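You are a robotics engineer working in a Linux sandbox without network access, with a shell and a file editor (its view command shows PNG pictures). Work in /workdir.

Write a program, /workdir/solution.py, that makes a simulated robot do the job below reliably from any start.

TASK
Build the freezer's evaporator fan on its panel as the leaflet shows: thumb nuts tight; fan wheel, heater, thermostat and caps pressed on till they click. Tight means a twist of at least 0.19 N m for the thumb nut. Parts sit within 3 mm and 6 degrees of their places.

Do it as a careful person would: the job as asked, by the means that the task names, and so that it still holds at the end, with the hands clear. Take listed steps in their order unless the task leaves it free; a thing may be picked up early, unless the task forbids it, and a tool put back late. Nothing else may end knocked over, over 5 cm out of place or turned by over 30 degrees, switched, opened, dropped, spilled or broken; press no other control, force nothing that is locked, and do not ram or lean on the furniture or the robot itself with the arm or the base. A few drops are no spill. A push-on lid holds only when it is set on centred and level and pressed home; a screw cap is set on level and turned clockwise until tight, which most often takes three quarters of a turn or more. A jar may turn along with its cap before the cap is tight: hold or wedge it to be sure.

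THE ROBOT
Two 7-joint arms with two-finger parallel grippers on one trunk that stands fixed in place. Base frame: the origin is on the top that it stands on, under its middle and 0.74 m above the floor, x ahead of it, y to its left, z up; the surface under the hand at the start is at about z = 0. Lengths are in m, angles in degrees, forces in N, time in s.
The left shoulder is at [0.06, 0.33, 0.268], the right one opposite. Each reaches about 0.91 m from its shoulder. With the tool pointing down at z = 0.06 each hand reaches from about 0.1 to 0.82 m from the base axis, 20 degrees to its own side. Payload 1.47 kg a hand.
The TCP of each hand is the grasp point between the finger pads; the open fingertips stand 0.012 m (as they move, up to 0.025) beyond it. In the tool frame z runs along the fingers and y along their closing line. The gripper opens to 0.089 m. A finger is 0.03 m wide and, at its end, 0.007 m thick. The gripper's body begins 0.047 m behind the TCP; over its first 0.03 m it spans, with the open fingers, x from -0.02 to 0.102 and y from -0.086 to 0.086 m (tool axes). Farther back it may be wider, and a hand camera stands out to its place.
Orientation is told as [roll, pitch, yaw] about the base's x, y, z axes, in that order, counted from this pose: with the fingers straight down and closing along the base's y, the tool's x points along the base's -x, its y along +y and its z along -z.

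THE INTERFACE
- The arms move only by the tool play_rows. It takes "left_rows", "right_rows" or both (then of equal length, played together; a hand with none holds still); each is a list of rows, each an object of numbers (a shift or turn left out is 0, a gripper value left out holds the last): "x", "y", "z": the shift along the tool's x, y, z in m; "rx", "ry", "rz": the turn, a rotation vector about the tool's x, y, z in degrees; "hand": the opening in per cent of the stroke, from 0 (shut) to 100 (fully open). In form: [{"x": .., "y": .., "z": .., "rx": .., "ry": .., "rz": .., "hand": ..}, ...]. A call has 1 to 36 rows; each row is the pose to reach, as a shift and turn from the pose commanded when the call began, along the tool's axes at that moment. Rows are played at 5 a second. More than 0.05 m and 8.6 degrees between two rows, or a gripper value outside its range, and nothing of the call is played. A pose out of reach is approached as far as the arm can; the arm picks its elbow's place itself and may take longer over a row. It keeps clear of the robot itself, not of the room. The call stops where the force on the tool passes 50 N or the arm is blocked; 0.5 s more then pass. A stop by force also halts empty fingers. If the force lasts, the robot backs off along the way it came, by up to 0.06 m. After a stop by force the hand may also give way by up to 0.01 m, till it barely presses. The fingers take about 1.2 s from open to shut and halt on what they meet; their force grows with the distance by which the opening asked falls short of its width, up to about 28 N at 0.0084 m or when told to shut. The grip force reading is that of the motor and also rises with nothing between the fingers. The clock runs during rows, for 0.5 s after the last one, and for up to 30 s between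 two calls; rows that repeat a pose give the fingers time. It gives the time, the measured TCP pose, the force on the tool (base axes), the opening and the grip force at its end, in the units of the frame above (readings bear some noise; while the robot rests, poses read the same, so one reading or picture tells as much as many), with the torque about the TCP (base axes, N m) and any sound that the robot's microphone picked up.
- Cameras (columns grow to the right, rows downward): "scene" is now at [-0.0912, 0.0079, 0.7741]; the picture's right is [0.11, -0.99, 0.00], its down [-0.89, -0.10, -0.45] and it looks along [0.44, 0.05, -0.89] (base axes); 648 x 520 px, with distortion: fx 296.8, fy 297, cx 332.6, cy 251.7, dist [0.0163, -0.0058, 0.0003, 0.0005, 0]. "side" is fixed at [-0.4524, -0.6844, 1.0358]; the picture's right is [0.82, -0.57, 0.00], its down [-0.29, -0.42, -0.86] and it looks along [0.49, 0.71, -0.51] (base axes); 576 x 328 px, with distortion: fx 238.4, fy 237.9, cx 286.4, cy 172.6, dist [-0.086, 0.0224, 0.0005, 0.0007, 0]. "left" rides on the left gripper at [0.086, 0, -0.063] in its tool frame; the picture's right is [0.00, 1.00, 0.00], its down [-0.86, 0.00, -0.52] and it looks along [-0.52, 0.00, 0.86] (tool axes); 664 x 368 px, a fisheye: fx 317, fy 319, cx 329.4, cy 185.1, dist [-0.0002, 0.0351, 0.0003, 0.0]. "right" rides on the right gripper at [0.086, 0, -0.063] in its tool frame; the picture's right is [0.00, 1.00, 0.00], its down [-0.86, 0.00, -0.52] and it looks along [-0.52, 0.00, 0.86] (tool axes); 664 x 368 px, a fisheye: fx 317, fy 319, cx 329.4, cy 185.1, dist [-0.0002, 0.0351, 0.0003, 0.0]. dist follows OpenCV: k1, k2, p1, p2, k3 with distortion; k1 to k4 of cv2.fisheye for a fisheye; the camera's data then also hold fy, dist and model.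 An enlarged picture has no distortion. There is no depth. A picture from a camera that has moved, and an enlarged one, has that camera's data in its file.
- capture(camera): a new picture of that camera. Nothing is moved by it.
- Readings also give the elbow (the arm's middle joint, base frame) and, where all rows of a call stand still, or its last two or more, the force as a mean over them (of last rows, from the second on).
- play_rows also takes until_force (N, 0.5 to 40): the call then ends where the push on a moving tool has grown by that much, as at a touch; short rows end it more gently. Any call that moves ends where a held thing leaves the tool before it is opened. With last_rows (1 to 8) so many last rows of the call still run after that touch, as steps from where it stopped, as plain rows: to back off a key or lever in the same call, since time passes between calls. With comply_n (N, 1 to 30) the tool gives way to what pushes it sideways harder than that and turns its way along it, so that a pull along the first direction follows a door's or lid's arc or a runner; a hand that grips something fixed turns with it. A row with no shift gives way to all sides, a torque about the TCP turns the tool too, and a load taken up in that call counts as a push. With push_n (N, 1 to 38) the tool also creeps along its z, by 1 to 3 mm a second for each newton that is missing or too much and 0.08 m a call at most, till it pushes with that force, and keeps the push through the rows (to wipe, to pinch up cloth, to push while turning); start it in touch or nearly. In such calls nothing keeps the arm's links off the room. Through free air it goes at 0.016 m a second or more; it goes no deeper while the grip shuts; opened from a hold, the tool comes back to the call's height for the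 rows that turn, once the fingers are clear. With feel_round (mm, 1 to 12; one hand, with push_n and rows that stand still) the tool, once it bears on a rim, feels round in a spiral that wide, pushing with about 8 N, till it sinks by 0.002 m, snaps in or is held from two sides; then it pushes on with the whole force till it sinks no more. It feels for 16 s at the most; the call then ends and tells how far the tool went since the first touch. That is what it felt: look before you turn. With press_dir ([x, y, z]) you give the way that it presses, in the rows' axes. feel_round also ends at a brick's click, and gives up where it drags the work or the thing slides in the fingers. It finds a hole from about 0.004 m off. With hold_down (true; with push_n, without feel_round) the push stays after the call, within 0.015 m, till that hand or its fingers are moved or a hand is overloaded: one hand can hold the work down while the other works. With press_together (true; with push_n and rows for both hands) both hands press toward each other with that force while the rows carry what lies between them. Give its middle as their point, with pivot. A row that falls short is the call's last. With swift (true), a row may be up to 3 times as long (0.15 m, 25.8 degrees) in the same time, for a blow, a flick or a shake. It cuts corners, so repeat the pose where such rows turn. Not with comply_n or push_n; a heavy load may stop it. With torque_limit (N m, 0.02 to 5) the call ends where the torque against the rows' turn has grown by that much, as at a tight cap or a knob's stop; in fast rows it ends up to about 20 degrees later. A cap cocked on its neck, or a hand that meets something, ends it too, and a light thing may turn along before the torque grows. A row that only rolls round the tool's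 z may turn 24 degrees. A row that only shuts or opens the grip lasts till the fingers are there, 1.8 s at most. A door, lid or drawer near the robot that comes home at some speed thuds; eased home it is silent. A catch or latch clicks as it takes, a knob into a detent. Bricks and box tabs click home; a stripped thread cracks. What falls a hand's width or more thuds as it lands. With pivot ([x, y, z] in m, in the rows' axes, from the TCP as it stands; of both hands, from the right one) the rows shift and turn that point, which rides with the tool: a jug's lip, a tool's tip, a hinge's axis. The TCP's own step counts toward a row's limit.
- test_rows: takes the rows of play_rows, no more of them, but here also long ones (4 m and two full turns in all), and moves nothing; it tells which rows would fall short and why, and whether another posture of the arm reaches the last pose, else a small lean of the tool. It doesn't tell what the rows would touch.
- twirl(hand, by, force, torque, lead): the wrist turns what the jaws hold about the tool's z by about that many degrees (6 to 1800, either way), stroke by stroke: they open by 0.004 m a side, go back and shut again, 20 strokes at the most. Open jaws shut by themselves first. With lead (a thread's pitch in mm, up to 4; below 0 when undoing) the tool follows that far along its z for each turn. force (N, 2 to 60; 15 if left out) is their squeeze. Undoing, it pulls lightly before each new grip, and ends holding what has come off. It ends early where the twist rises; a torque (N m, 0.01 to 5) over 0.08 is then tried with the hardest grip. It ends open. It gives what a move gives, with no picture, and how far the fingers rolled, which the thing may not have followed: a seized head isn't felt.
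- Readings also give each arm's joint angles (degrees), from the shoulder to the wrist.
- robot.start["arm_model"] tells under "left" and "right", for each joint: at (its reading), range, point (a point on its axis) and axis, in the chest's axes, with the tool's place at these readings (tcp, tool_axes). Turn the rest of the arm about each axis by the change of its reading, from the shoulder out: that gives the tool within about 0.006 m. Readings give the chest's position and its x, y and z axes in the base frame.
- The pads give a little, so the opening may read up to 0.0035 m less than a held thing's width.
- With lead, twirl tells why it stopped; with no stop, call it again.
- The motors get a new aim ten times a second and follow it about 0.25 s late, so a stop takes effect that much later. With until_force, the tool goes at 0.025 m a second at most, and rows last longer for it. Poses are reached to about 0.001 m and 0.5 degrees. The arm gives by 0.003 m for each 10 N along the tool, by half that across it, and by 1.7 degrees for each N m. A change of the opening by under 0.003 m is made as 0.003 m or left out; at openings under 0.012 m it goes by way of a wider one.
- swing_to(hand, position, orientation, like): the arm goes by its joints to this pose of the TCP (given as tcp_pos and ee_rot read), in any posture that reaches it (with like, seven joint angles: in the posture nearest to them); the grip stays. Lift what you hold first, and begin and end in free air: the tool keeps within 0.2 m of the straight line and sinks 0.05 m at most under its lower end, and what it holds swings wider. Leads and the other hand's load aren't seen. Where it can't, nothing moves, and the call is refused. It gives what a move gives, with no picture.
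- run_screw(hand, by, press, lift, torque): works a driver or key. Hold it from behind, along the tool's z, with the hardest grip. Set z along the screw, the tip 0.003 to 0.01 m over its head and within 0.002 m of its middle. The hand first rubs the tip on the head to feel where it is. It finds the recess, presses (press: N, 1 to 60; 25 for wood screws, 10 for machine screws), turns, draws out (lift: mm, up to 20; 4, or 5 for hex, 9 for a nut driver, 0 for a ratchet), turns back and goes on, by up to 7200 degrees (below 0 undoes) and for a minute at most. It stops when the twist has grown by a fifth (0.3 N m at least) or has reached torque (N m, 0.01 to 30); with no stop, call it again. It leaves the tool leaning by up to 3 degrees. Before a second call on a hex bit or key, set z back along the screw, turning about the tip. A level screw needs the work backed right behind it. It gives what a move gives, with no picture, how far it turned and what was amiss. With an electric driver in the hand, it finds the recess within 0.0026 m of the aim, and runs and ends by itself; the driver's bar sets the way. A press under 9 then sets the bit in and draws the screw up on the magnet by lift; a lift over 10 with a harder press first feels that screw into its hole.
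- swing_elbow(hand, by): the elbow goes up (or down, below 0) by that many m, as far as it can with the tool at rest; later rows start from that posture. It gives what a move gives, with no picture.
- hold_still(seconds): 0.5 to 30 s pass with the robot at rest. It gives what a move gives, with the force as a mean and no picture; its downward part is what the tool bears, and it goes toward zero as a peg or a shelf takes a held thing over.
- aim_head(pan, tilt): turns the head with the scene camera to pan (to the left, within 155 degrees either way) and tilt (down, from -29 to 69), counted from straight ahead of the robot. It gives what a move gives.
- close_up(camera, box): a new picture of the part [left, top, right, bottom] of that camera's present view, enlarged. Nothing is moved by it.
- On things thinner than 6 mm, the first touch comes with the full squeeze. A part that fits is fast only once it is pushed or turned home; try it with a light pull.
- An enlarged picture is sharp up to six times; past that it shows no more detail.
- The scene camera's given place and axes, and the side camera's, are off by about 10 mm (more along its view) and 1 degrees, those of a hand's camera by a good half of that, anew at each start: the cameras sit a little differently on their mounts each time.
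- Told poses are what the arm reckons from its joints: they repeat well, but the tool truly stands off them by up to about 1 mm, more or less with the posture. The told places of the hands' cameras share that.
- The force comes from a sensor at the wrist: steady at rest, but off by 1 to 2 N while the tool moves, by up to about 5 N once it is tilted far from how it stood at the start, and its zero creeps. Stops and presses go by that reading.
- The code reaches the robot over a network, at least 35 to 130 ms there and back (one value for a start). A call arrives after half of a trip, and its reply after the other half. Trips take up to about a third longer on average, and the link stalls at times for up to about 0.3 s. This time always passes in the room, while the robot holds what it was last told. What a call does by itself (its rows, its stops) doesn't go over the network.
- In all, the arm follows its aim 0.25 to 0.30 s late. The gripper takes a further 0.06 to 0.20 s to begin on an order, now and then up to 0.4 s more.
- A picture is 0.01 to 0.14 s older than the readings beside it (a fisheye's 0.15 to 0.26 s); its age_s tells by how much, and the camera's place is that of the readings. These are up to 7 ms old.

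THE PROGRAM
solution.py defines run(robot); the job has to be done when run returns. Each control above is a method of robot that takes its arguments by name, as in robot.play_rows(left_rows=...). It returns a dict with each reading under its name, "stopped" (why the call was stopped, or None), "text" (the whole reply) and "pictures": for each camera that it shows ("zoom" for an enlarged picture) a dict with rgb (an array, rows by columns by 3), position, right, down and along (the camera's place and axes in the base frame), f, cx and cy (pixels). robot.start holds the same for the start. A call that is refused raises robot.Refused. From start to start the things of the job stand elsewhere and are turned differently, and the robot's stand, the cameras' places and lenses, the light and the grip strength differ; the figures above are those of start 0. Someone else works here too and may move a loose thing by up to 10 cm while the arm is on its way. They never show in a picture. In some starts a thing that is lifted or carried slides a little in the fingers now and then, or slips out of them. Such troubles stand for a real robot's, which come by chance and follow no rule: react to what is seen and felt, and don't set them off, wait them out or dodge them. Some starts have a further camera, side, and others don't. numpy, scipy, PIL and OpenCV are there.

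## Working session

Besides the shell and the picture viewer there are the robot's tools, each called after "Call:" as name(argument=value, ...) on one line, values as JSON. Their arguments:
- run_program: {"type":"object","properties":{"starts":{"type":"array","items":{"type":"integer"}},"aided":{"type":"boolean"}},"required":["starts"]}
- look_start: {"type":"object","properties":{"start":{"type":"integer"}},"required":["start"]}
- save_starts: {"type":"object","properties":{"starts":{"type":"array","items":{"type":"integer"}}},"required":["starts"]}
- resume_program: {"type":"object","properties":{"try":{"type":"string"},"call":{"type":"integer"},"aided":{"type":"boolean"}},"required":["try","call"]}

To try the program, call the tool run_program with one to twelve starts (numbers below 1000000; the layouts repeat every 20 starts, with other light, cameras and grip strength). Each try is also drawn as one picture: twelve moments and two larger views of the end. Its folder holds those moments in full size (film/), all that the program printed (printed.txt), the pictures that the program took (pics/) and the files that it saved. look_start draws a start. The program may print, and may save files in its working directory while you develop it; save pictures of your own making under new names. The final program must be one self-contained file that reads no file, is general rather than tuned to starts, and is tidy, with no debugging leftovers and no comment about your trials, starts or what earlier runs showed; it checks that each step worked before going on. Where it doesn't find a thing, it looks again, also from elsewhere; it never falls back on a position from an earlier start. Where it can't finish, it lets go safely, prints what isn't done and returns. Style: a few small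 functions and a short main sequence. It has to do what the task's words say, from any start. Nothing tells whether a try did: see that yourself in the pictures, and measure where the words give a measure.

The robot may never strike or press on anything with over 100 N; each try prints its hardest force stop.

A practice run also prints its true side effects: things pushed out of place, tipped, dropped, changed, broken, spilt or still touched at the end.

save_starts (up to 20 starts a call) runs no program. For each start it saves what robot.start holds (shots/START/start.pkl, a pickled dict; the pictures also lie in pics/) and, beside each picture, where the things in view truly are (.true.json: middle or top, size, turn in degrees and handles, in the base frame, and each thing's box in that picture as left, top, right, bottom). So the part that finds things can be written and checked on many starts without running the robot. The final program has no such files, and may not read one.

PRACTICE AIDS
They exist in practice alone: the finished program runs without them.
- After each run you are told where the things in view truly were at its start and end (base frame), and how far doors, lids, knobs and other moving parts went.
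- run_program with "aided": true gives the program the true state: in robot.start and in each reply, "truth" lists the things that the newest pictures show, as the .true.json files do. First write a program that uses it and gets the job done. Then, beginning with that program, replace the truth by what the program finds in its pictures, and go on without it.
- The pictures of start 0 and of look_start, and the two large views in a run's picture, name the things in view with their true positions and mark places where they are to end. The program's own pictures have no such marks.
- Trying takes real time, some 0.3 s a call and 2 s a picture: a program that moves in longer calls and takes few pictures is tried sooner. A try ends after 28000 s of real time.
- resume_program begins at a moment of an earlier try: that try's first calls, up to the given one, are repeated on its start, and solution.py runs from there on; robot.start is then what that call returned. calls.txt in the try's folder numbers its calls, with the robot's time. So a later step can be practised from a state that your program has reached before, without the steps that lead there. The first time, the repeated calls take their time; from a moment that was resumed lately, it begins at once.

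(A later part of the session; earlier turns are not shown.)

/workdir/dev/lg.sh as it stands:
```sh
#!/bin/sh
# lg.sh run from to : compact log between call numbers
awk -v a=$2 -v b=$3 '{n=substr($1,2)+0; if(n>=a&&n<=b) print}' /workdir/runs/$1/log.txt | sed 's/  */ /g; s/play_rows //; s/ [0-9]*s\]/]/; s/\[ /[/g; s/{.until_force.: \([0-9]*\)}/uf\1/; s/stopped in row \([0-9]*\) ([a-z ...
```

```bash
cd /workdir && sh dev/lg.sh 043_start8 296 420 200 | grep -v -E "nut~|fit P|fit thumb nut 0\.[0-4]|TRUTH|CROWD" | sed 's/stops so far: ., the hardest at 50 N//' | cut -c1-200 | head -90
```

```text
[296] [352.6 291.6 31.8] [0.1, -0.1, -150.0] F [-0.3, 0.0, 0.2] gap 23.5 
[297] fit thumb nut 0.79/275 [353.11 291.7 3.84 -0.09 0.2 0. ] d [0.26 0.61 -0.01 -0.09 0.22 0. ]
[298] uf9 [353. 291.4 51.9] [0.1, -0.1, -150.0] F [-0.2, -0.3, -0.6] gap 23.5 
[299] [352.5 291.7 245. ] [0.1, -0.1, -150.0] F [-0.2, -0.3, -0.7] gap 23.5 
[300] swing_to [368. 36.2 245.3] [0.1, -0.2, 134.7] F [-0.2, -0.2, -0.7] gap 23.5 [45 -9 -1 124 0 65 -2]
[301] DROP 7 thumb nut over [45.73 -0.18 216.89 -0.24 0.23 20.06]
[302] [368.3 36. 244.8] [0.4, 0.2, 134.7] F [-0.3, -0.1, 0.0] gap 28.8 
[303] hold_still {'seconds': 0.5} [239.8 -520.5 299.9] [-0.1, 0.2, -179.8] F [0.7, -0.8, -0.1] gap 88.8 
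[304] [368.3 36.1 244.9] [0.4, 0.2, 134.7] F [-0.3, -0.1, 0.0] gap 0.0 
[305] [368.4 36.1 244.9] [0.4, 0.2, 134.7] F [-0.3, -0.3, -0.2] gap 31.9 
[305] PRINT thumb nut: the part slipped out of the fingers
[306] [368.4 36.1 244.8] [0.4, 0.2, 134.7] F [-0.3, -0.4, -0.1] gap 34.9 
[307] swing_to [368.4 35.1 244.9] [0.1, -0.2, 134.8] F [-0.2, -0.3, -0.3] gap 34.9 [45 -9 -1 123 0 65 -2]
[310] uf5 [368.5 35.4 130. ] [0.1, -0.3, 134.7] F [-0.2, -0.4, 0.0] gap 34.9 
[312] SEATED thumb nut none
[312] PRINT thumb nut: the part is not on its seat
[313] [368.5 36.2 245.2] [0.0, 0.1, 134.8] F [-0.4, -0.4, -0.2] gap 34.9 
[314] SEEN thumb nut lean 0 period 0 0.91@[386. -18. 11.]
[314] SEEN thumb nut lean -30 period 0 0.67@[385. -18. 11.]
[315] swing_to [383.3 -22.3 244.9] [-0.2, -0.1, -120.0] F [-0.3, -0.2, 0.0] gap 34.9 [40 1 8 113 0 66 108]
[318] [383.3 -22. 244.7] [-0.2, -0.1, -120.0] F [-0.2, -0.3, -0.1] gap 34.9 
[319] [382.3 -21.2 78. ] [-0.2, -0.1, -120.0] F [-0.3, -0.2, -0.2] gap 34.9 
[320] fit thumb nut 0.85/281 [384.51 -18.25 7.25 0.04 0.03 -0. ] d [-0.57 -1.16 -3.01 0.04 0.03 -0. ]
[320] fit thumb nut 0.85/281 [384.51 -18.25 7.26 0.04 0.03 -0. ] d [-1.56 -2.08 -4.14 0.04 0.03 -0. ]
[320] SEEN thumb nut lean 0 period 0 0.85@[385. -18. 7.]
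[320] SEEN thumb nut lean -30 period 0 0.75@[385. -18. 12.]
[321] uf6 [382.1 -22.7 36.6] [-0.1, -0.1, -120.0] F [-1.1, -0.3, 2.5] gap 34.9 
[322] [382.2 -23.1 37. ] [0.0, -0.1, -119.9] F [-0.5, -0.3, 3.3] gap 25.2 
[323] fit thumb nut 0.83/279 [384.82 -18.57 7.71 0.08 0.05 -0. ] d [0.31 -0.32 0.46 0.04 0.03 -0. ]
[324] uf9 [382. -22.6 55. ] [-0.1, -0.1, -120.0] F [-0.3, -0.5, -0.7] gap 25.2 
[325] [382.4 -22.4 245.2] [-0.1, -0.1, -120.0] F [-0.4, -0.5, -0.6] gap 24.8 
[326] swing_to [369.4 41.4 245.5] [0.1, 0.0, 84.6] F [-0.3, -0.3, -0.5] gap 24.8 [40 -9 3 124 1 65 -53]
[328] fit thumb nut 0.87/315 [368.82 36.13 216.22 -0.15 -0.26 -155.5 ] d [-0.01 -0.02 -0.01 -0.06 0.04 -0. ]
[330] [369.1 41. 145.5] [0.1, -0.1, 84.6] F [-0.4, -0.3, -0.5] gap 24.8 
[331] fit thumb nut 0.89/315 [368.51 35.66 116.3 -0.14 -0.23 -155.5 ] d [-0.01 -0.12 0.09 -0.08 0.01 0. ]
[333] uf6 [369.1 41.2 121.9] [0.1, -0.1, 84.6] F [-0.2, -0.1, -0.3] gap 24.8 
[334] fit thumb nut 0.89/316 [368.5 35.83 92.74 -0.15 -0.21 -155.5 ] d [-0.01 -0.03 0.04 0.02 0.01 -0. ]
[336] uf6 [369.3 41.3 119.3] [0.1, -0.1, 84.6] F [0.0, 0.0, -0.7] gap 24.8 
[337] uf6 [369. 41.3 113.4] [0.1, -0.1, 84.6] F [-0.1, -0.3, -0.5] gap 24.8 
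[338] uf6 [369.1 41.3 108.7] [0.1, -0.1, 84.6] F [-0.4, -0.1, -0.5] gap 24.8 
[339] uf6 [369.2 41.3 105.4] [0.1, -0.1, 84.6] F [-0.3, -0.4, -0.5] gap 24.8 
[339] HEIGHT thumb nut -0.84
[340] [369.2 41.3 105.3] [0.1, -0.1, 84.6] F [-0.3, -0.3, -0.2] gap 31.9 
[341] [369. 41.6 129.9] [0.1, -0.1, 84.6] F [-0.2, -0.2, -0.2] gap 31.9 
[343] fit thumb nut 0.99/168 [368.68 36.25 72.74 0.09 0.05 -155.4 ] d [-0.1 0.3 -13.3 0.05 -0.02 0. ]
[343] SEATED thumb nut [-0.03 -0.32 -4.3 -0.04 0.04 0. ] tool [-0.28 0.12 4.3 ]
[344] uf6 [368.5 35.9 100.3] [0.1, -0.1, 84.6] F [-0.3, -0.1, -0.1] gap 31.9 
[345] twirl {'by': 720, 'force': 15, 'torque': 0.28, 'lead': 1.5} [368. 35.3 119.9] [-0.5, 0.2, 166.0] F [-1.2, -0.2, 1.3] gap 88.8 stopped: TOUCH fingers rolled: 640.0 strokes: 5
[347] fit thumb nut 0.95/180 [365.86 36.27 72.62 0.07 0.21 -154.6 ] d [-1.21 -0.19 -13.74 0.03 0.02 0. ]
[347] SEATED thumb nut [1.18 -0.34 -4.74 -0.04 -0. 0. ] tool [-1.15 0.52 4.73]
[348] uf6 [368.2 35.5 120.2] [0.0, -0.1, 166.0] F [-0.9, -0.8, 0.8] gap 88.8 r3 TOUCH
[349] twirl {'by': 720, 'force': 15, 'torque': 0.28, 'lead': 1.5} [367.1 46.4 131.7] [-2.6, -0.8, 166.0] F [-0.4, -0.4, -0.4] gap 0.0 fingers rolled: 0.0 strokes: 0 stopped: the jaws are shut, and hol
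[351] fit thumb nut 0.72/249 [366.49 34.08 74.34 -0.9 0.36 -154.53] d [-0.09 -0.35 -11.89 0.17 0.69 -0. ]
[351] SEATED thumb nut [0.23 0.28 -2.89 -0.45 -0.56 -0. ] tool [0.04 0.49 2.87]
[352] uf6 [367.1 40.2 115.6] [-1.4, -0.4, 166.0] F [-0.4, 0.0, 0.2] gap 0.0 r8 TOUCH
[353] twirl {'by': 720, 'force': 15, 'torque': 0.28, 'lead': 1.5} [367.2 40.1 115.6] [-1.3, -0.4, 166.0] F [-0.3, -0.3, -0.2] gap 0.0 fingers rolled: 0.0 strokes: 0 stopped: the jaws are shut, and hol
[355] fit thumb nut 0.97/77 [366.46 33.83 73.19 0.18 -0.15 -154.56] d [-0.14 -0.59 -4.17 -0.06 -0.09 -0. ]
[355] SEATED thumb nut [0.38 0.47 -4.17 0.09 0.06 -0. ] tool [0.04 0.7 4.15]
[356] uf6 [367.2 39.7 115.5] [-0.9, -0.3, 166.0] F [-0.6, -0.5, 0.4] gap 0.0 r3 TOUCH
[357] twirl {'by': 720, 'force': 15, 'torque': 0.28, 'lead': 1.5} [367.3 39.8 115.5] [-0.9, -0.2, 166.0] F [-0.3, -0.5, 0.3] gap 0.0 fingers rolled: 0.0 strokes: 0 stopped: the jaws are shut, and hold
[359] fit thumb nut 0.96/80 [366.94 33.84 73.88 0.18 -0.04 -154.55] d [0.39 -0.63 -3.47 -0.06 -0.04 -0. ]
[359] SEATED thumb nut [-0.08 0.74 -3.47 0.07 0.01 -0. ] tool [0.55 0.57 3.46]
[360] uf6 [367.4 39.8 115.5] [-0.4, -0.1, 166.0] F [-0.1, -0.7, -0.2] gap 0.0 r3 TOUCH
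[361] twirl {'by': 720, 'force': 15, 'torque': 0.28, 'lead': 1.5} [367.4 39.8 115.5] [-0.4, -0.1, 166.0] F [-0.3, -0.8, 0.2] gap 0.0 fingers rolled: 0.0 strokes: 0 stopped: the jaws are shut, and hold
[363] fit thumb nut 0.83/60 [365.85 33.98 82.6 0.1 0.14 -154.55] d [-0.67 -0.52 5.2 0.05 -0.03 0. ]
[363] SEATED thumb nut none
[363] PRINT thumb nut: the part is not on its seat
[364] [366.8 40.5 244.8] [-0.4, -0.1, 166.0] F [-0.4, -0.4, -0.4] gap 0.0 
[365] [366.7 40.4 244.7] [-0.4, -0.1, 166.0] F [-0.3, -0.4, -0.2] gap 34.9 
[366] swing_to [365.8 34.5 245.5] [-0.2, 0.0, 135.5] F [-0.4, -0.4, -0.2] gap 34.9 [44 -9 0 124 0 65 0]
[369] uf5 [366.2 34.3 130.1] [-0.2, 0.0, 135.6] F [-0.4, -0.2, -0.4] gap 34.9 
[371] fit thumb nut 0.99/185 [366.34 34.46 72.59 -0.36 0.02 135.45] d [-0.18 -0.19 -13.69 -0.14 -0.18 -0. ]
[371] SEATED thumb nut [0. 0.26 -4.69 -0.03 0.23 0. ] tool [0. 0.28 4.68]
[372] uf6 [366.5 34.6 101.6] [-0.3, 0.0, 135.7] F [-0.9, 0.2, 2.5] gap 34.9 
[373] twirl {'by': 720, 'force': 15, 'torque': 0.28, 'lead': 1.5} [366.3 33.9 102.5] [-0.6, 0.7, 134.9] F [-0.1, -0.4, 0.0] gap 38.4 fingers rolled: 720.0 strokes: 6
[375] fit thumb nut 0.90/149 [366.04 34.4 72.85 -0.12 0.13 135.75] d [-0.18 0.87 -13.5 -0.2 -0.01 -0. ]
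[375] SEATED thumb nut [0.73 -0.49 -4.5 0.14 0.15 -0. ] tool [-0.8 -0.44 4.5 ]
[376] uf6 [366.5 33.8 101.4] [0.0, -0.4, 134.9] F [-0.1, -0.4, -0.2] gap 38.4 
[377] twirl {'by': 720, 'force': 15, 'torque': 0.28, 'lead': 1.5} [367.2 33.7 103.3] [0.0, -0.6, 134.2] F [-0.4, -0.4, -0.4] gap 38.4 fingers rolled: 720.0 strokes: 6
[379] fit thumb nut 0.97/144 [366.29 34.6 72.93 -0.14 0.13 136.07] d [-0.87 0.86 -13.59 -0.28 -0.04 -0. ]
[379] SEATED thumb nut [1.21 -0.01 -4.6 0.17 0.22 -0. ] tool [-1.17 0.02 4.61]
[380] uf6 [366.8 33.7 101.1] [-0.4, -0.3, 134.2] F [-0.5, -0.4, -0.4] gap 38.4 
[381] twirl {'by': 720, 'force': 15, 'torque': 0.28, 'lead': 1.5} [366.9 33.4 102.7] [0.3, -0.3, 105.2] F [-0.1, -0.6, -0.1] gap 38.0  stopped: the force on the too
[383] fit thumb nut 0.68/262 [367.21 32.2 74.37 -1.91 0.61 136.25] d [0.31 -1.57 -11.75 -0.92 -1.19 0.01]
[383] SEATED thumb nut [-1.31 0.92 -2.76 -0.16 1.49 0. ] tool [1.61 0.1 2.75]
[384] uf6 [367. 34.5 102.7] [-0.1, -0.2, 105.1] F [-0.1, -0.4, 0.9] gap 38.0 
[385] twirl {'by': 720, 'force': 15, 'torque': 0.28, 'lead': 1.5} [366.9 33.8 103.6] [-0.5, 0.1, 104.6] F [-0.4, -0.5, -0.2] gap 35.9  fingers rolled: 720.0 strokes
[387] fit thumb nut 0.87/151 [367.07 33.94 72.99 -0.3 0.06 136.4 ] d [0.08 0.65 -13.25 -0.11 -0.11 -0. ]
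[387] SEATED thumb nut [0.39 -0.52 -4.25 -0. 0.16 0. ] tool [-0.61 -0.21 4.25]
[388] uf6 [367.1 33.6 102.9] [-0.4, 0.1, 104.6] F [0.0, -0.2, 0.1] gap 35.9  r2 TOUCH
```

```bash
cd /workdir && ls && ls src dev && wc -l src/*.py && ls runs | tail -30
```

```text
dev
log.txt
pics
runs
shots
solution.py
src
start0
viz
dev:
Ts.pkl
base.py
debug.py
e1.py
e10.py
e11.py
e2.py
e3.py
e4.py
e5.py
e6.py
e7.py
e8.py
e9.py
ed.py
final_v8.py
fitmotor.py
fitpanel.py
fitpanel2.py
fitparts.py
fitparts2.py
h0.py
kin.py
kin_.py
lg.sh
lib.py
mk.sh
mont.py
motor.pkl
reach.py
res.py
slips.py
sq2.py
squash.py
src_v1
src_v2
src_v3
src_v4
src_v5
src_v6
src_v7
src_v7b
src_v8
stats.py
sw.py
th.pkl
th2.pkl
th3.pkl
tri.py

src:
a_geometry.py
b_vision.py
c_parts.py
d_hand.py
e_bench.py
f_work.py
g_main.py
   72 src/a_geometry.py
  237 src/b_vision.py
  142 src/c_parts.py
  192 src/d_hand.py
  247 src/e_bench.py
  410 src/f_work.py
  100 src/g_main.py
 1400 total
040_start67
040_start68
040_start69
040_start70
040_start71
041_start72
041_start73
041_start74
041_start75
041_start76
041_start77
041_start78
041_start79
041_start80
041_start81
041_start82
041_start83
042_start72
042_start76
042_start79
043_start0
043_start1
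043_start2
043_start3
043_start4
043_start5
043_start6
043_start7
043_start8
043_start9
```

```bash
cd /workdir && cat src/a_geometry.py src/b_vision.py
```

```text
"""Builds the evaporator fan on its panel, step by step as the leaflet shows.

All lengths in this file are in mm and all angles in degrees; poses are 4x4 matrices.
Things are found by fitting the edges of simple solid models to the hand cameras' pictures.
"""
import time
from collections import namedtuple
from dataclasses import dataclass, replace

import cv2
import numpy as np
from scipy.optimize import least_squares
from scipy.spatial.transform import Rotation


class Trouble(Exception):
    """The job can't go on."""


class Setback(Trouble):
    """This go at a step has failed."""


# ---------------------------------------------------------------- poses

def pose(at=(0, 0, 0), turn=(0, 0, 0)):
    """The pose with this place and this rotation vector."""
    T = np.eye(4)
    T[:3, :3] = Rotation.from_rotvec(np.array(turn, float), degrees=True).as_matrix()
    T[:3, 3] = at
    return T


def upright(x=0, y=0, z=0, yaw=0):
    return pose((x, y, z), (0, 0, yaw))


def inverse(T):
    return np.linalg.inv(T)


def moved(T, points):
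    return np.asarray(points, float) @ T[:3, :3].T + T[:3, 3]


def raised(T, by):
    return pose((0, 0, by)) @ T


def as_vector(T):
    """Shift and rotation vector of a pose, as six numbers."""
    return np.r_[T[:3, 3], Rotation.from_matrix(T[:3, :3]).as_rotvec(degrees=True)]


def yaw_of(T):
    return np.degrees(np.arctan2(T[1, 0], T[0, 0]))


def tilt_of(T):
    return np.degrees(np.arccos(np.clip(T[2, 2], -1, 1)))


def wrapped(angle, period=360):
    return (angle + period / 2) % period - period / 2


def apart(A, B):
    return np.linalg.norm(A[:3, 3] - B[:3, 3])


def unit(v):
    return v / np.maximum(np.linalg.norm(v, axis=-1, keepdims=True), 1e-9)


# ---------------------------------------------------------------- solid models

class Shape:
    """Upright cylinders (x, y, r, z0, z1; with a top radius after them, cones) and boxes
    (x0, x1, y0, y1, z0, z1), with further edges that are circles (x, y, r, z), lines (from, to), wire hoops
    (r, z, wire radius) or rods (from, to, wire radius). Bulk is cylinders and boxes that only hide and obstruct."""

    def __init__(self, cylinders=(), boxes=(), circles=(), lines=(), hoops=(), rods=(), bulk=()):
        self.cones = [(*c, c[2])[:6] for c in cylinders]
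        self.cylinders = [(x, y, min(r0, r1), z0, z1) for x, y, r0, z0, z1, r1 in self.cones]
        self.cylinders += [b for b in bulk if len(b) == 5]
        self.boxes = list(boxes) + [b for b in bulk if len(b) == 6]
        self.circles, self.hoops, self.rods = list(circles), list(hoops), list(rods)
        for x, y, r0, z0, z1, r1 in self.cones:
            self.circles += [(x, y, r0, z0), (x, y, r1, z1)]
        self.lines = list(lines)
        for x0, x1, y0, y1, z0, z1 in boxes:
            ring = [(x0, y0), (x1, y0), (x1, y1), (x0, y1)]
            for a, b in zip(ring, ring[1:] + ring[:1]):
                self.lines += [((*a, z0), (*b, z0)), ((*a, z1), (*b, z1)), ((*a, z0), (*a, z1))]

    def edges(self, eye, step):
        """Points along the edges and outlines seen from eye, with the edges' directions."""
        lines, points, directions = list(self.lines), [], []
        for x, y, r0, z0, z1, r1 in self.cones:
            grazing = (r0 + (r1 - r0) * (eye[2] - z0) / (z1 - z0)) / max(np.hypot(eye[0] - x, eye[1] - y), 0.01)
            for side in (-1, 1) if abs(grazing) < 1 else ():
                a = np.arctan2(eye[1] - y, eye[0] - x) + side * np.arccos(grazing)
                lines.append([(x + r * np.cos(a), y + r * np.sin(a), z) for r, z in ((r0, z0), (r1, z1))])
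        for a, b, wire in self.rods:
            across = wire * unit(np.cross(np.subtract(b, a), eye - a))
            lines += [(a + across, b + across), (a - across, b - across)]
        for a, b in np.array(lines, float).reshape(-1, 2, 3):
            n = int(np.linalg.norm(b - a) / step + 0.37) + 1
            points.append(a + np.outer((np.arange(n) + 0.5) / n, b - a))
            directions.append(np.tile(unit(b - a), (n, 1)))
        wires = [(0, 0, r, z, side * wire) for r, z, wire in self.hoops for side in (-1, 1)]
        for x, y, r, z, wire in [(*circle, 0) for circle in self.circles] + wires:
            a = np.linspace(0, 2 * np.pi, int(6.3 * r / step) + 6, endpoint=False)
            ring = np.c_[x + r * np.cos(a), y + r * np.sin(a), np.full_like(a, z)]
            directions.append(np.c_[-np.sin(a), np.cos(a), np.zeros_like(a)])
            points.append(ring + wire * unit(np.cross(directions[-1], eye - ring)) if wire else ring)
        return np.vstack(points), np.vstack(directions)

    def hides(self, points, eye, grow):
        """Which points lie behind a solid, grown by so much all round."""
        ray = eye - points
        ray[np.abs(ray) < 1e-6] = 1e-6
        hidden = np.zeros(len(points), bool)
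        for box in self.boxes:
            low, high = np.array(box[::2]) - grow, np.array(box[1::2]) + grow
            t0, t1 = (low - points) / ray, (high - points) / ray
            hidden |= np.minimum(np.maximum(t0, t1).min(1), 1) > np.maximum(np.minimum(t0, t1).max(1), 0)
        flat = (ray[:, :2] ** 2).sum(1)
        for x, y, r, z0, z1 in self.cylinders:
            offset = points[:, :2] - (x, y)
            mid = -(offset * ray[:, :2]).sum(1) / flat
            half = np.sqrt(np.maximum(mid ** 2 - ((offset ** 2).sum(1) - (r + grow) ** 2) / flat, 0))
            t0, t1 = (z0 - grow - points[:, 2]) / ray[:, 2], (z1 + grow - points[:, 2]) / ray[:, 2]
            enter = np.maximum(np.maximum(mid - half, np.minimum(t0, t1)), 0)
            hidden |= np.minimum(np.minimum(mid + half, np.maximum(t0, t1)), 1) > enter
        return hidden

    def distances(self, points):
        """How near the points come to each of its solids (below 0: inside it)."""
        gaps = [np.maximum(np.array(b[::2]) - points, points - np.array(b[1::2])) for b in self.boxes]
        gaps += [np.c_[np.hypot(points[:, 0] - x, points[:, 1] - y) - r,
                       np.maximum(z0 - points[:, 2], points[:, 2] - z1)] for x, y, r, z0, z1 in self.cylinders]
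        return np.array([(np.linalg.norm(np.maximum(gap, 0), axis=1) + np.minimum(gap.max(1), 0)).min() for gap in gaps])


class Turned:
    """A shape as it is when put in the pose T."""

    def __init__(self, shape, T):
        self.shape, self.T, self.back = shape, T, inverse(T)

    def edges(self, eye, step):
        points, directions = self.shape.edges(moved(self.back, eye), step)
        return moved(self.T, points), directions @ self.T[:3, :3].T

    def hides(self, points, eye, grow):
        return self.shape.hides(moved(self.back, points), moved(self.back, eye), grow)

    def distances(self, points):
        return self.shape.distances(moved(self.back, points))


# ---------------------------------------------------------------- pictures

Fit = namedtuple("Fit", "pose share count")


def merit(found):
    """Edge points that were found speak for a fit, those that weren't against it."""
    return found.count * (found.share - 0.3)


class View:
    """An undistorted picture, the camera's pose, and the (shape, pose) pairs that block its sight."""

    def __init__(self, picture, camera, blockers=()):
        self.rgb = picture["rgb"].astype(np.float32)
        self.lens = np.array([[picture["f"], 0, picture["cx"]], [0, picture["f"], picture["cy"]], [0, 0, 1]])
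        self.camera, self.blockers, self.maps = camera, list(blockers), {}
        smooth = cv2.GaussianBlur(16 * np.sqrt(self.rgb + 8), (0, 0), 1.1)
        self.slopes = [cv2.Sobel(smooth, -1, dx, 1 - dx, scale=1 / 8) for dx in (1, 0)]
        self.grain = max(0.25, float(np.median(np.linalg.norm(self.slopes[0], axis=2))))

    def project(self, points):
        seen = moved(inverse(self.camera), points) @ self.lens.T
        return seen[:, :2] / np.maximum(seen[:, 2:], 1), seen[:, 2]

    def on_level(self, pixels, z):
        """The points at this height that these pixels show."""
        rays = np.c_[pixels, np.ones(len(pixels))] @ (self.camera[:3, :3] @ inverse(self.lens)).T
        return self.camera[:3, 3] + rays * (z - self.camera[2, 3]) / np.minimum(rays[:, 2:], -0.01)

    def shows(self, points, others=(), grow=0.6):
        pixels, depth = self.project(points)
        shown = (depth > 20) & (pixels > 4).all(1) & (pixels < np.array(self.rgb.shape[1::-1]) - 5).all(1)
        for shape, T in [*self.blockers, *others]:
            if shown.any():
                back = inverse(T)
                shown[shown] = ~shape.hides(moved(back, points[shown]), moved(back, self.camera[:3, 3]), grow)
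        return shown

    def edges(self, shape, T, step, others=()):
        """The shape's visible edge points: base frame places, pixels, and normals in the picture."""
        eye = moved(inverse(T), self.camera[:3, 3])
        points, directions = shape.edges(eye, step)
        open_ = ~shape.hides(points, eye, -0.2)
        points, directions = moved(T, points[open_]), directions[open_] @ T[:3, :3].T
        shown = self.shows(points, others)
        points, directions = points[shown], directions[shown]
        pixels = self.project(points)[0]
        along = unit(self.project(points + 0.1 * directions)[0] - pixels)
        return points, pixels, np.c_[-along[:, 1], along[:, 0]]

    def nearest_edges(self, pixels, normals, reach):
        """For each pixel: how far along its normal the likeliest edge lies, and how strong it is."""
        steps = np.arange(-np.ceil(reach) - 1, np.ceil(reach) + 2)
        along = np.c_[normals[:, 1], -normals[:, 0]]
        spots = pixels[:, None] + steps[None, :, None] * normals[:, None]
        sx, sy = (sum(sample(s, spots + k * along[:, None]) for k in (-1.5, 0, 1.5)) / 3 for s in self.slopes)
        nx, ny = normals[:, 0, None, None], normals[:, 1, None, None]
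        across = np.linalg.norm(sx * nx + sy * ny, axis=2)
        strength = (across - 1.5 * np.linalg.norm(sx * ny - sy * nx, axis=2))[:, 1:-1] / self.grain
        peak = (across[:, 1:-1] >= across[:, :-2]) & (across[:, 1:-1] > across[:, 2:]) & (strength > 2)
        worth = peak * np.log1p(np.maximum(strength, 0)) * np.exp(-0.7 * (steps[1:-1] / reach) ** 2)
        rows, best = np.arange(len(pixels)), worth.argmax(1)
        a, b, c = (across[rows, best + k] for k in range(3))
        offset = steps[best + 1] + np.clip(0.5 * (a - c) / np.minimum(a - 2 * b + c, -1e-6), -0.5, 0.5)
        return offset, strength[rows, best] * peak[rows, best]

    def edge_maps(self, width):
        """For each of twelve directions, a picture of where such edges are, spread by width pixels."""
        if width not in self.maps:
            self.maps[width] = []
            for a in np.arange(12) * np.pi / 12:
                c, s = float(np.cos(a)), float(np.sin(a))
                across = np.linalg.norm(self.slopes[0] * c + self.slopes[1] * s, axis=2)
                along = np.linalg.norm(self.slopes[1] * c - self.slopes[0] * s, axis=2)
                edge = np.clip(((across - 2 * along) / self.grain - 1.5) / 5, 0, 1)
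                self.maps[width].append(cv2.blur(cv2.dilate(edge, np.ones((width, width), np.uint8)), (width, width)))
        return self.maps[width]

    def colour(self, points):
        return np.median(sample(self.rgb, self.project(points)[0][None])[0], axis=0)


def sample(image, pixels):
    return cv2.remap(image, pixels.astype(np.float32), None, cv2.INTER_LINEAR)


def fit(views, shape, start, slack, reach=3.0, others=(), frame=None, give=0.01):
    """Moves a shape from the pose start till its edges lie on those of the pictures.

    slack is how far it may well shift along and turn about the axes of frame (six numbers), give by how
    many per cent it may be squashed along that frame's y, and reach how far edges are looked for at first.
    share tells how much of the outline was found."""
    frame = pose(start[:3, 3]) if frame is None else frame
    change, prior = np.zeros(7), np.diag(1 / np.square([*slack, give]))
    for narrowing in (1, 1, 0.7, 0.5, 0.35, 0.25, 0.15, 0.1, 0, 0):
        T = frame @ pose(change[:3], change[3:6]) @ np.diag([1, 1 + change[6] / 100, 1, 1]) @ inverse(frame) @ start
        slopes, errors, weights, hits = [], [], [], []
        for view in views:
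            scale = view.lens[0, 0] / apart(view.camera, T)
            points, pixels, normals = view.edges(shape, T, 6 / scale, others)
            if len(points) < 4:
                continue
            span = max(2.5, reach * scale * narrowing)
            offset, strength = view.nearest_edges(pixels, normals, span)
            shifts = [((view.project(points + 0.01 * axis)[0] - pixels) * normals).sum(1) / 0.01 for axis in frame[:3, :3].T]
            pull, local = np.array(shifts).T, moved(inverse(frame), points)
            slopes.append(np.c_[pull, np.radians(np.cross(local, pull)), pull[:, 1] * local[:, 1] / 100])
            errors.append(offset)
            weights.append(np.minimum(strength / 8, 1) / (1 + (offset / (0.35 * span)) ** 2) / (0.6 * span) ** 2)
            hits.append((strength > 0) & (np.abs(offset) < max(1.3, 0.3 * scale)))
        if not slopes:
            return Fit(start, 0.0, 0)
        J, e, w, hit = np.vstack(slopes), np.concatenate(errors), np.concatenate(weights), np.concatenate(hits)
        change += np.linalg.solve(J.T @ (J * w[:, None]) + prior, J.T @ (w * e) - prior @ change)
        change[6] = np.clip(change[6], -40, 5)
    return Fit(frame @ pose(change[:3], change[3:6]) @ inverse(frame) @ start, float(hit.mean()), len(hit))


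def search(view, shape, stance, middle, radius, yaws, cell, others=(), most=4):
    """Slides a shape, held in the pose stance, over the table; returns the best (score, pose) pairs."""
    scale = view.lens[0, 0] / apart(view.camera, upright(*middle) @ stance)
    maps = view.edge_maps(2 * int(max(1, 0.7 * cell * scale)) + 1)
    n = int(radius / cell) + 1
    camera = view.lens @ inverse(view.camera)[:3]
    best, best_yaw = np.zeros((2, 2 * n + 1, 2 * n + 1), np.float32)
    for yaw in yaws:
        T = upright(*middle, 0, yaw) @ stance
        eye = moved(inverse(T), view.camera[:3, 3])
        points, directions = shape.edges(eye, max(2, cell))
        keep = np.flatnonzero(~shape.hides(points, eye, -0.2))
        for other, place in others:
            keep = keep[~other.hides(moved(inverse(place), points[keep]), moved(inverse(place), eye), 0)]
        keep = keep[np.linspace(0, len(keep) - 1, min(len(keep), 120)).astype(int)]
        points = moved(T, points[keep])
        along = view.project(points + 0.1 * directions[keep] @ T[:3, :3].T)[0] - view.project(points)[0]
        bins = np.round(np.arctan2(along[:, 0], -along[:, 1]) / np.pi * 12).astype(int) % 12
        score, warp = np.zeros_like(best), np.c_[camera[:, :2] * cell, np.zeros(3)]
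        for warp[:, 2], b in zip((points - (n * cell, n * cell, 0)) @ camera[:, :3].T + camera[:, 3], bins):
            score += cv2.warpPerspective(maps[b], warp, score.shape, flags=cv2.WARP_INVERSE_MAP)
        score /= len(points)
        best_yaw[score > best] = yaw
        best = np.maximum(best, score)
    rows, cols = np.nonzero((best >= cv2.dilate(best, np.ones((7, 7), np.uint8))) & (best > 0.2))
    order = np.argsort(-best[rows, cols])[:most]
    return [(best[r, c], upright(middle[0] + (c - n) * cell, middle[1] + (r - n) * cell, 0, best_yaw[r, c]) @ stance)
            for r, c in zip(rows[order], cols[order])]
```

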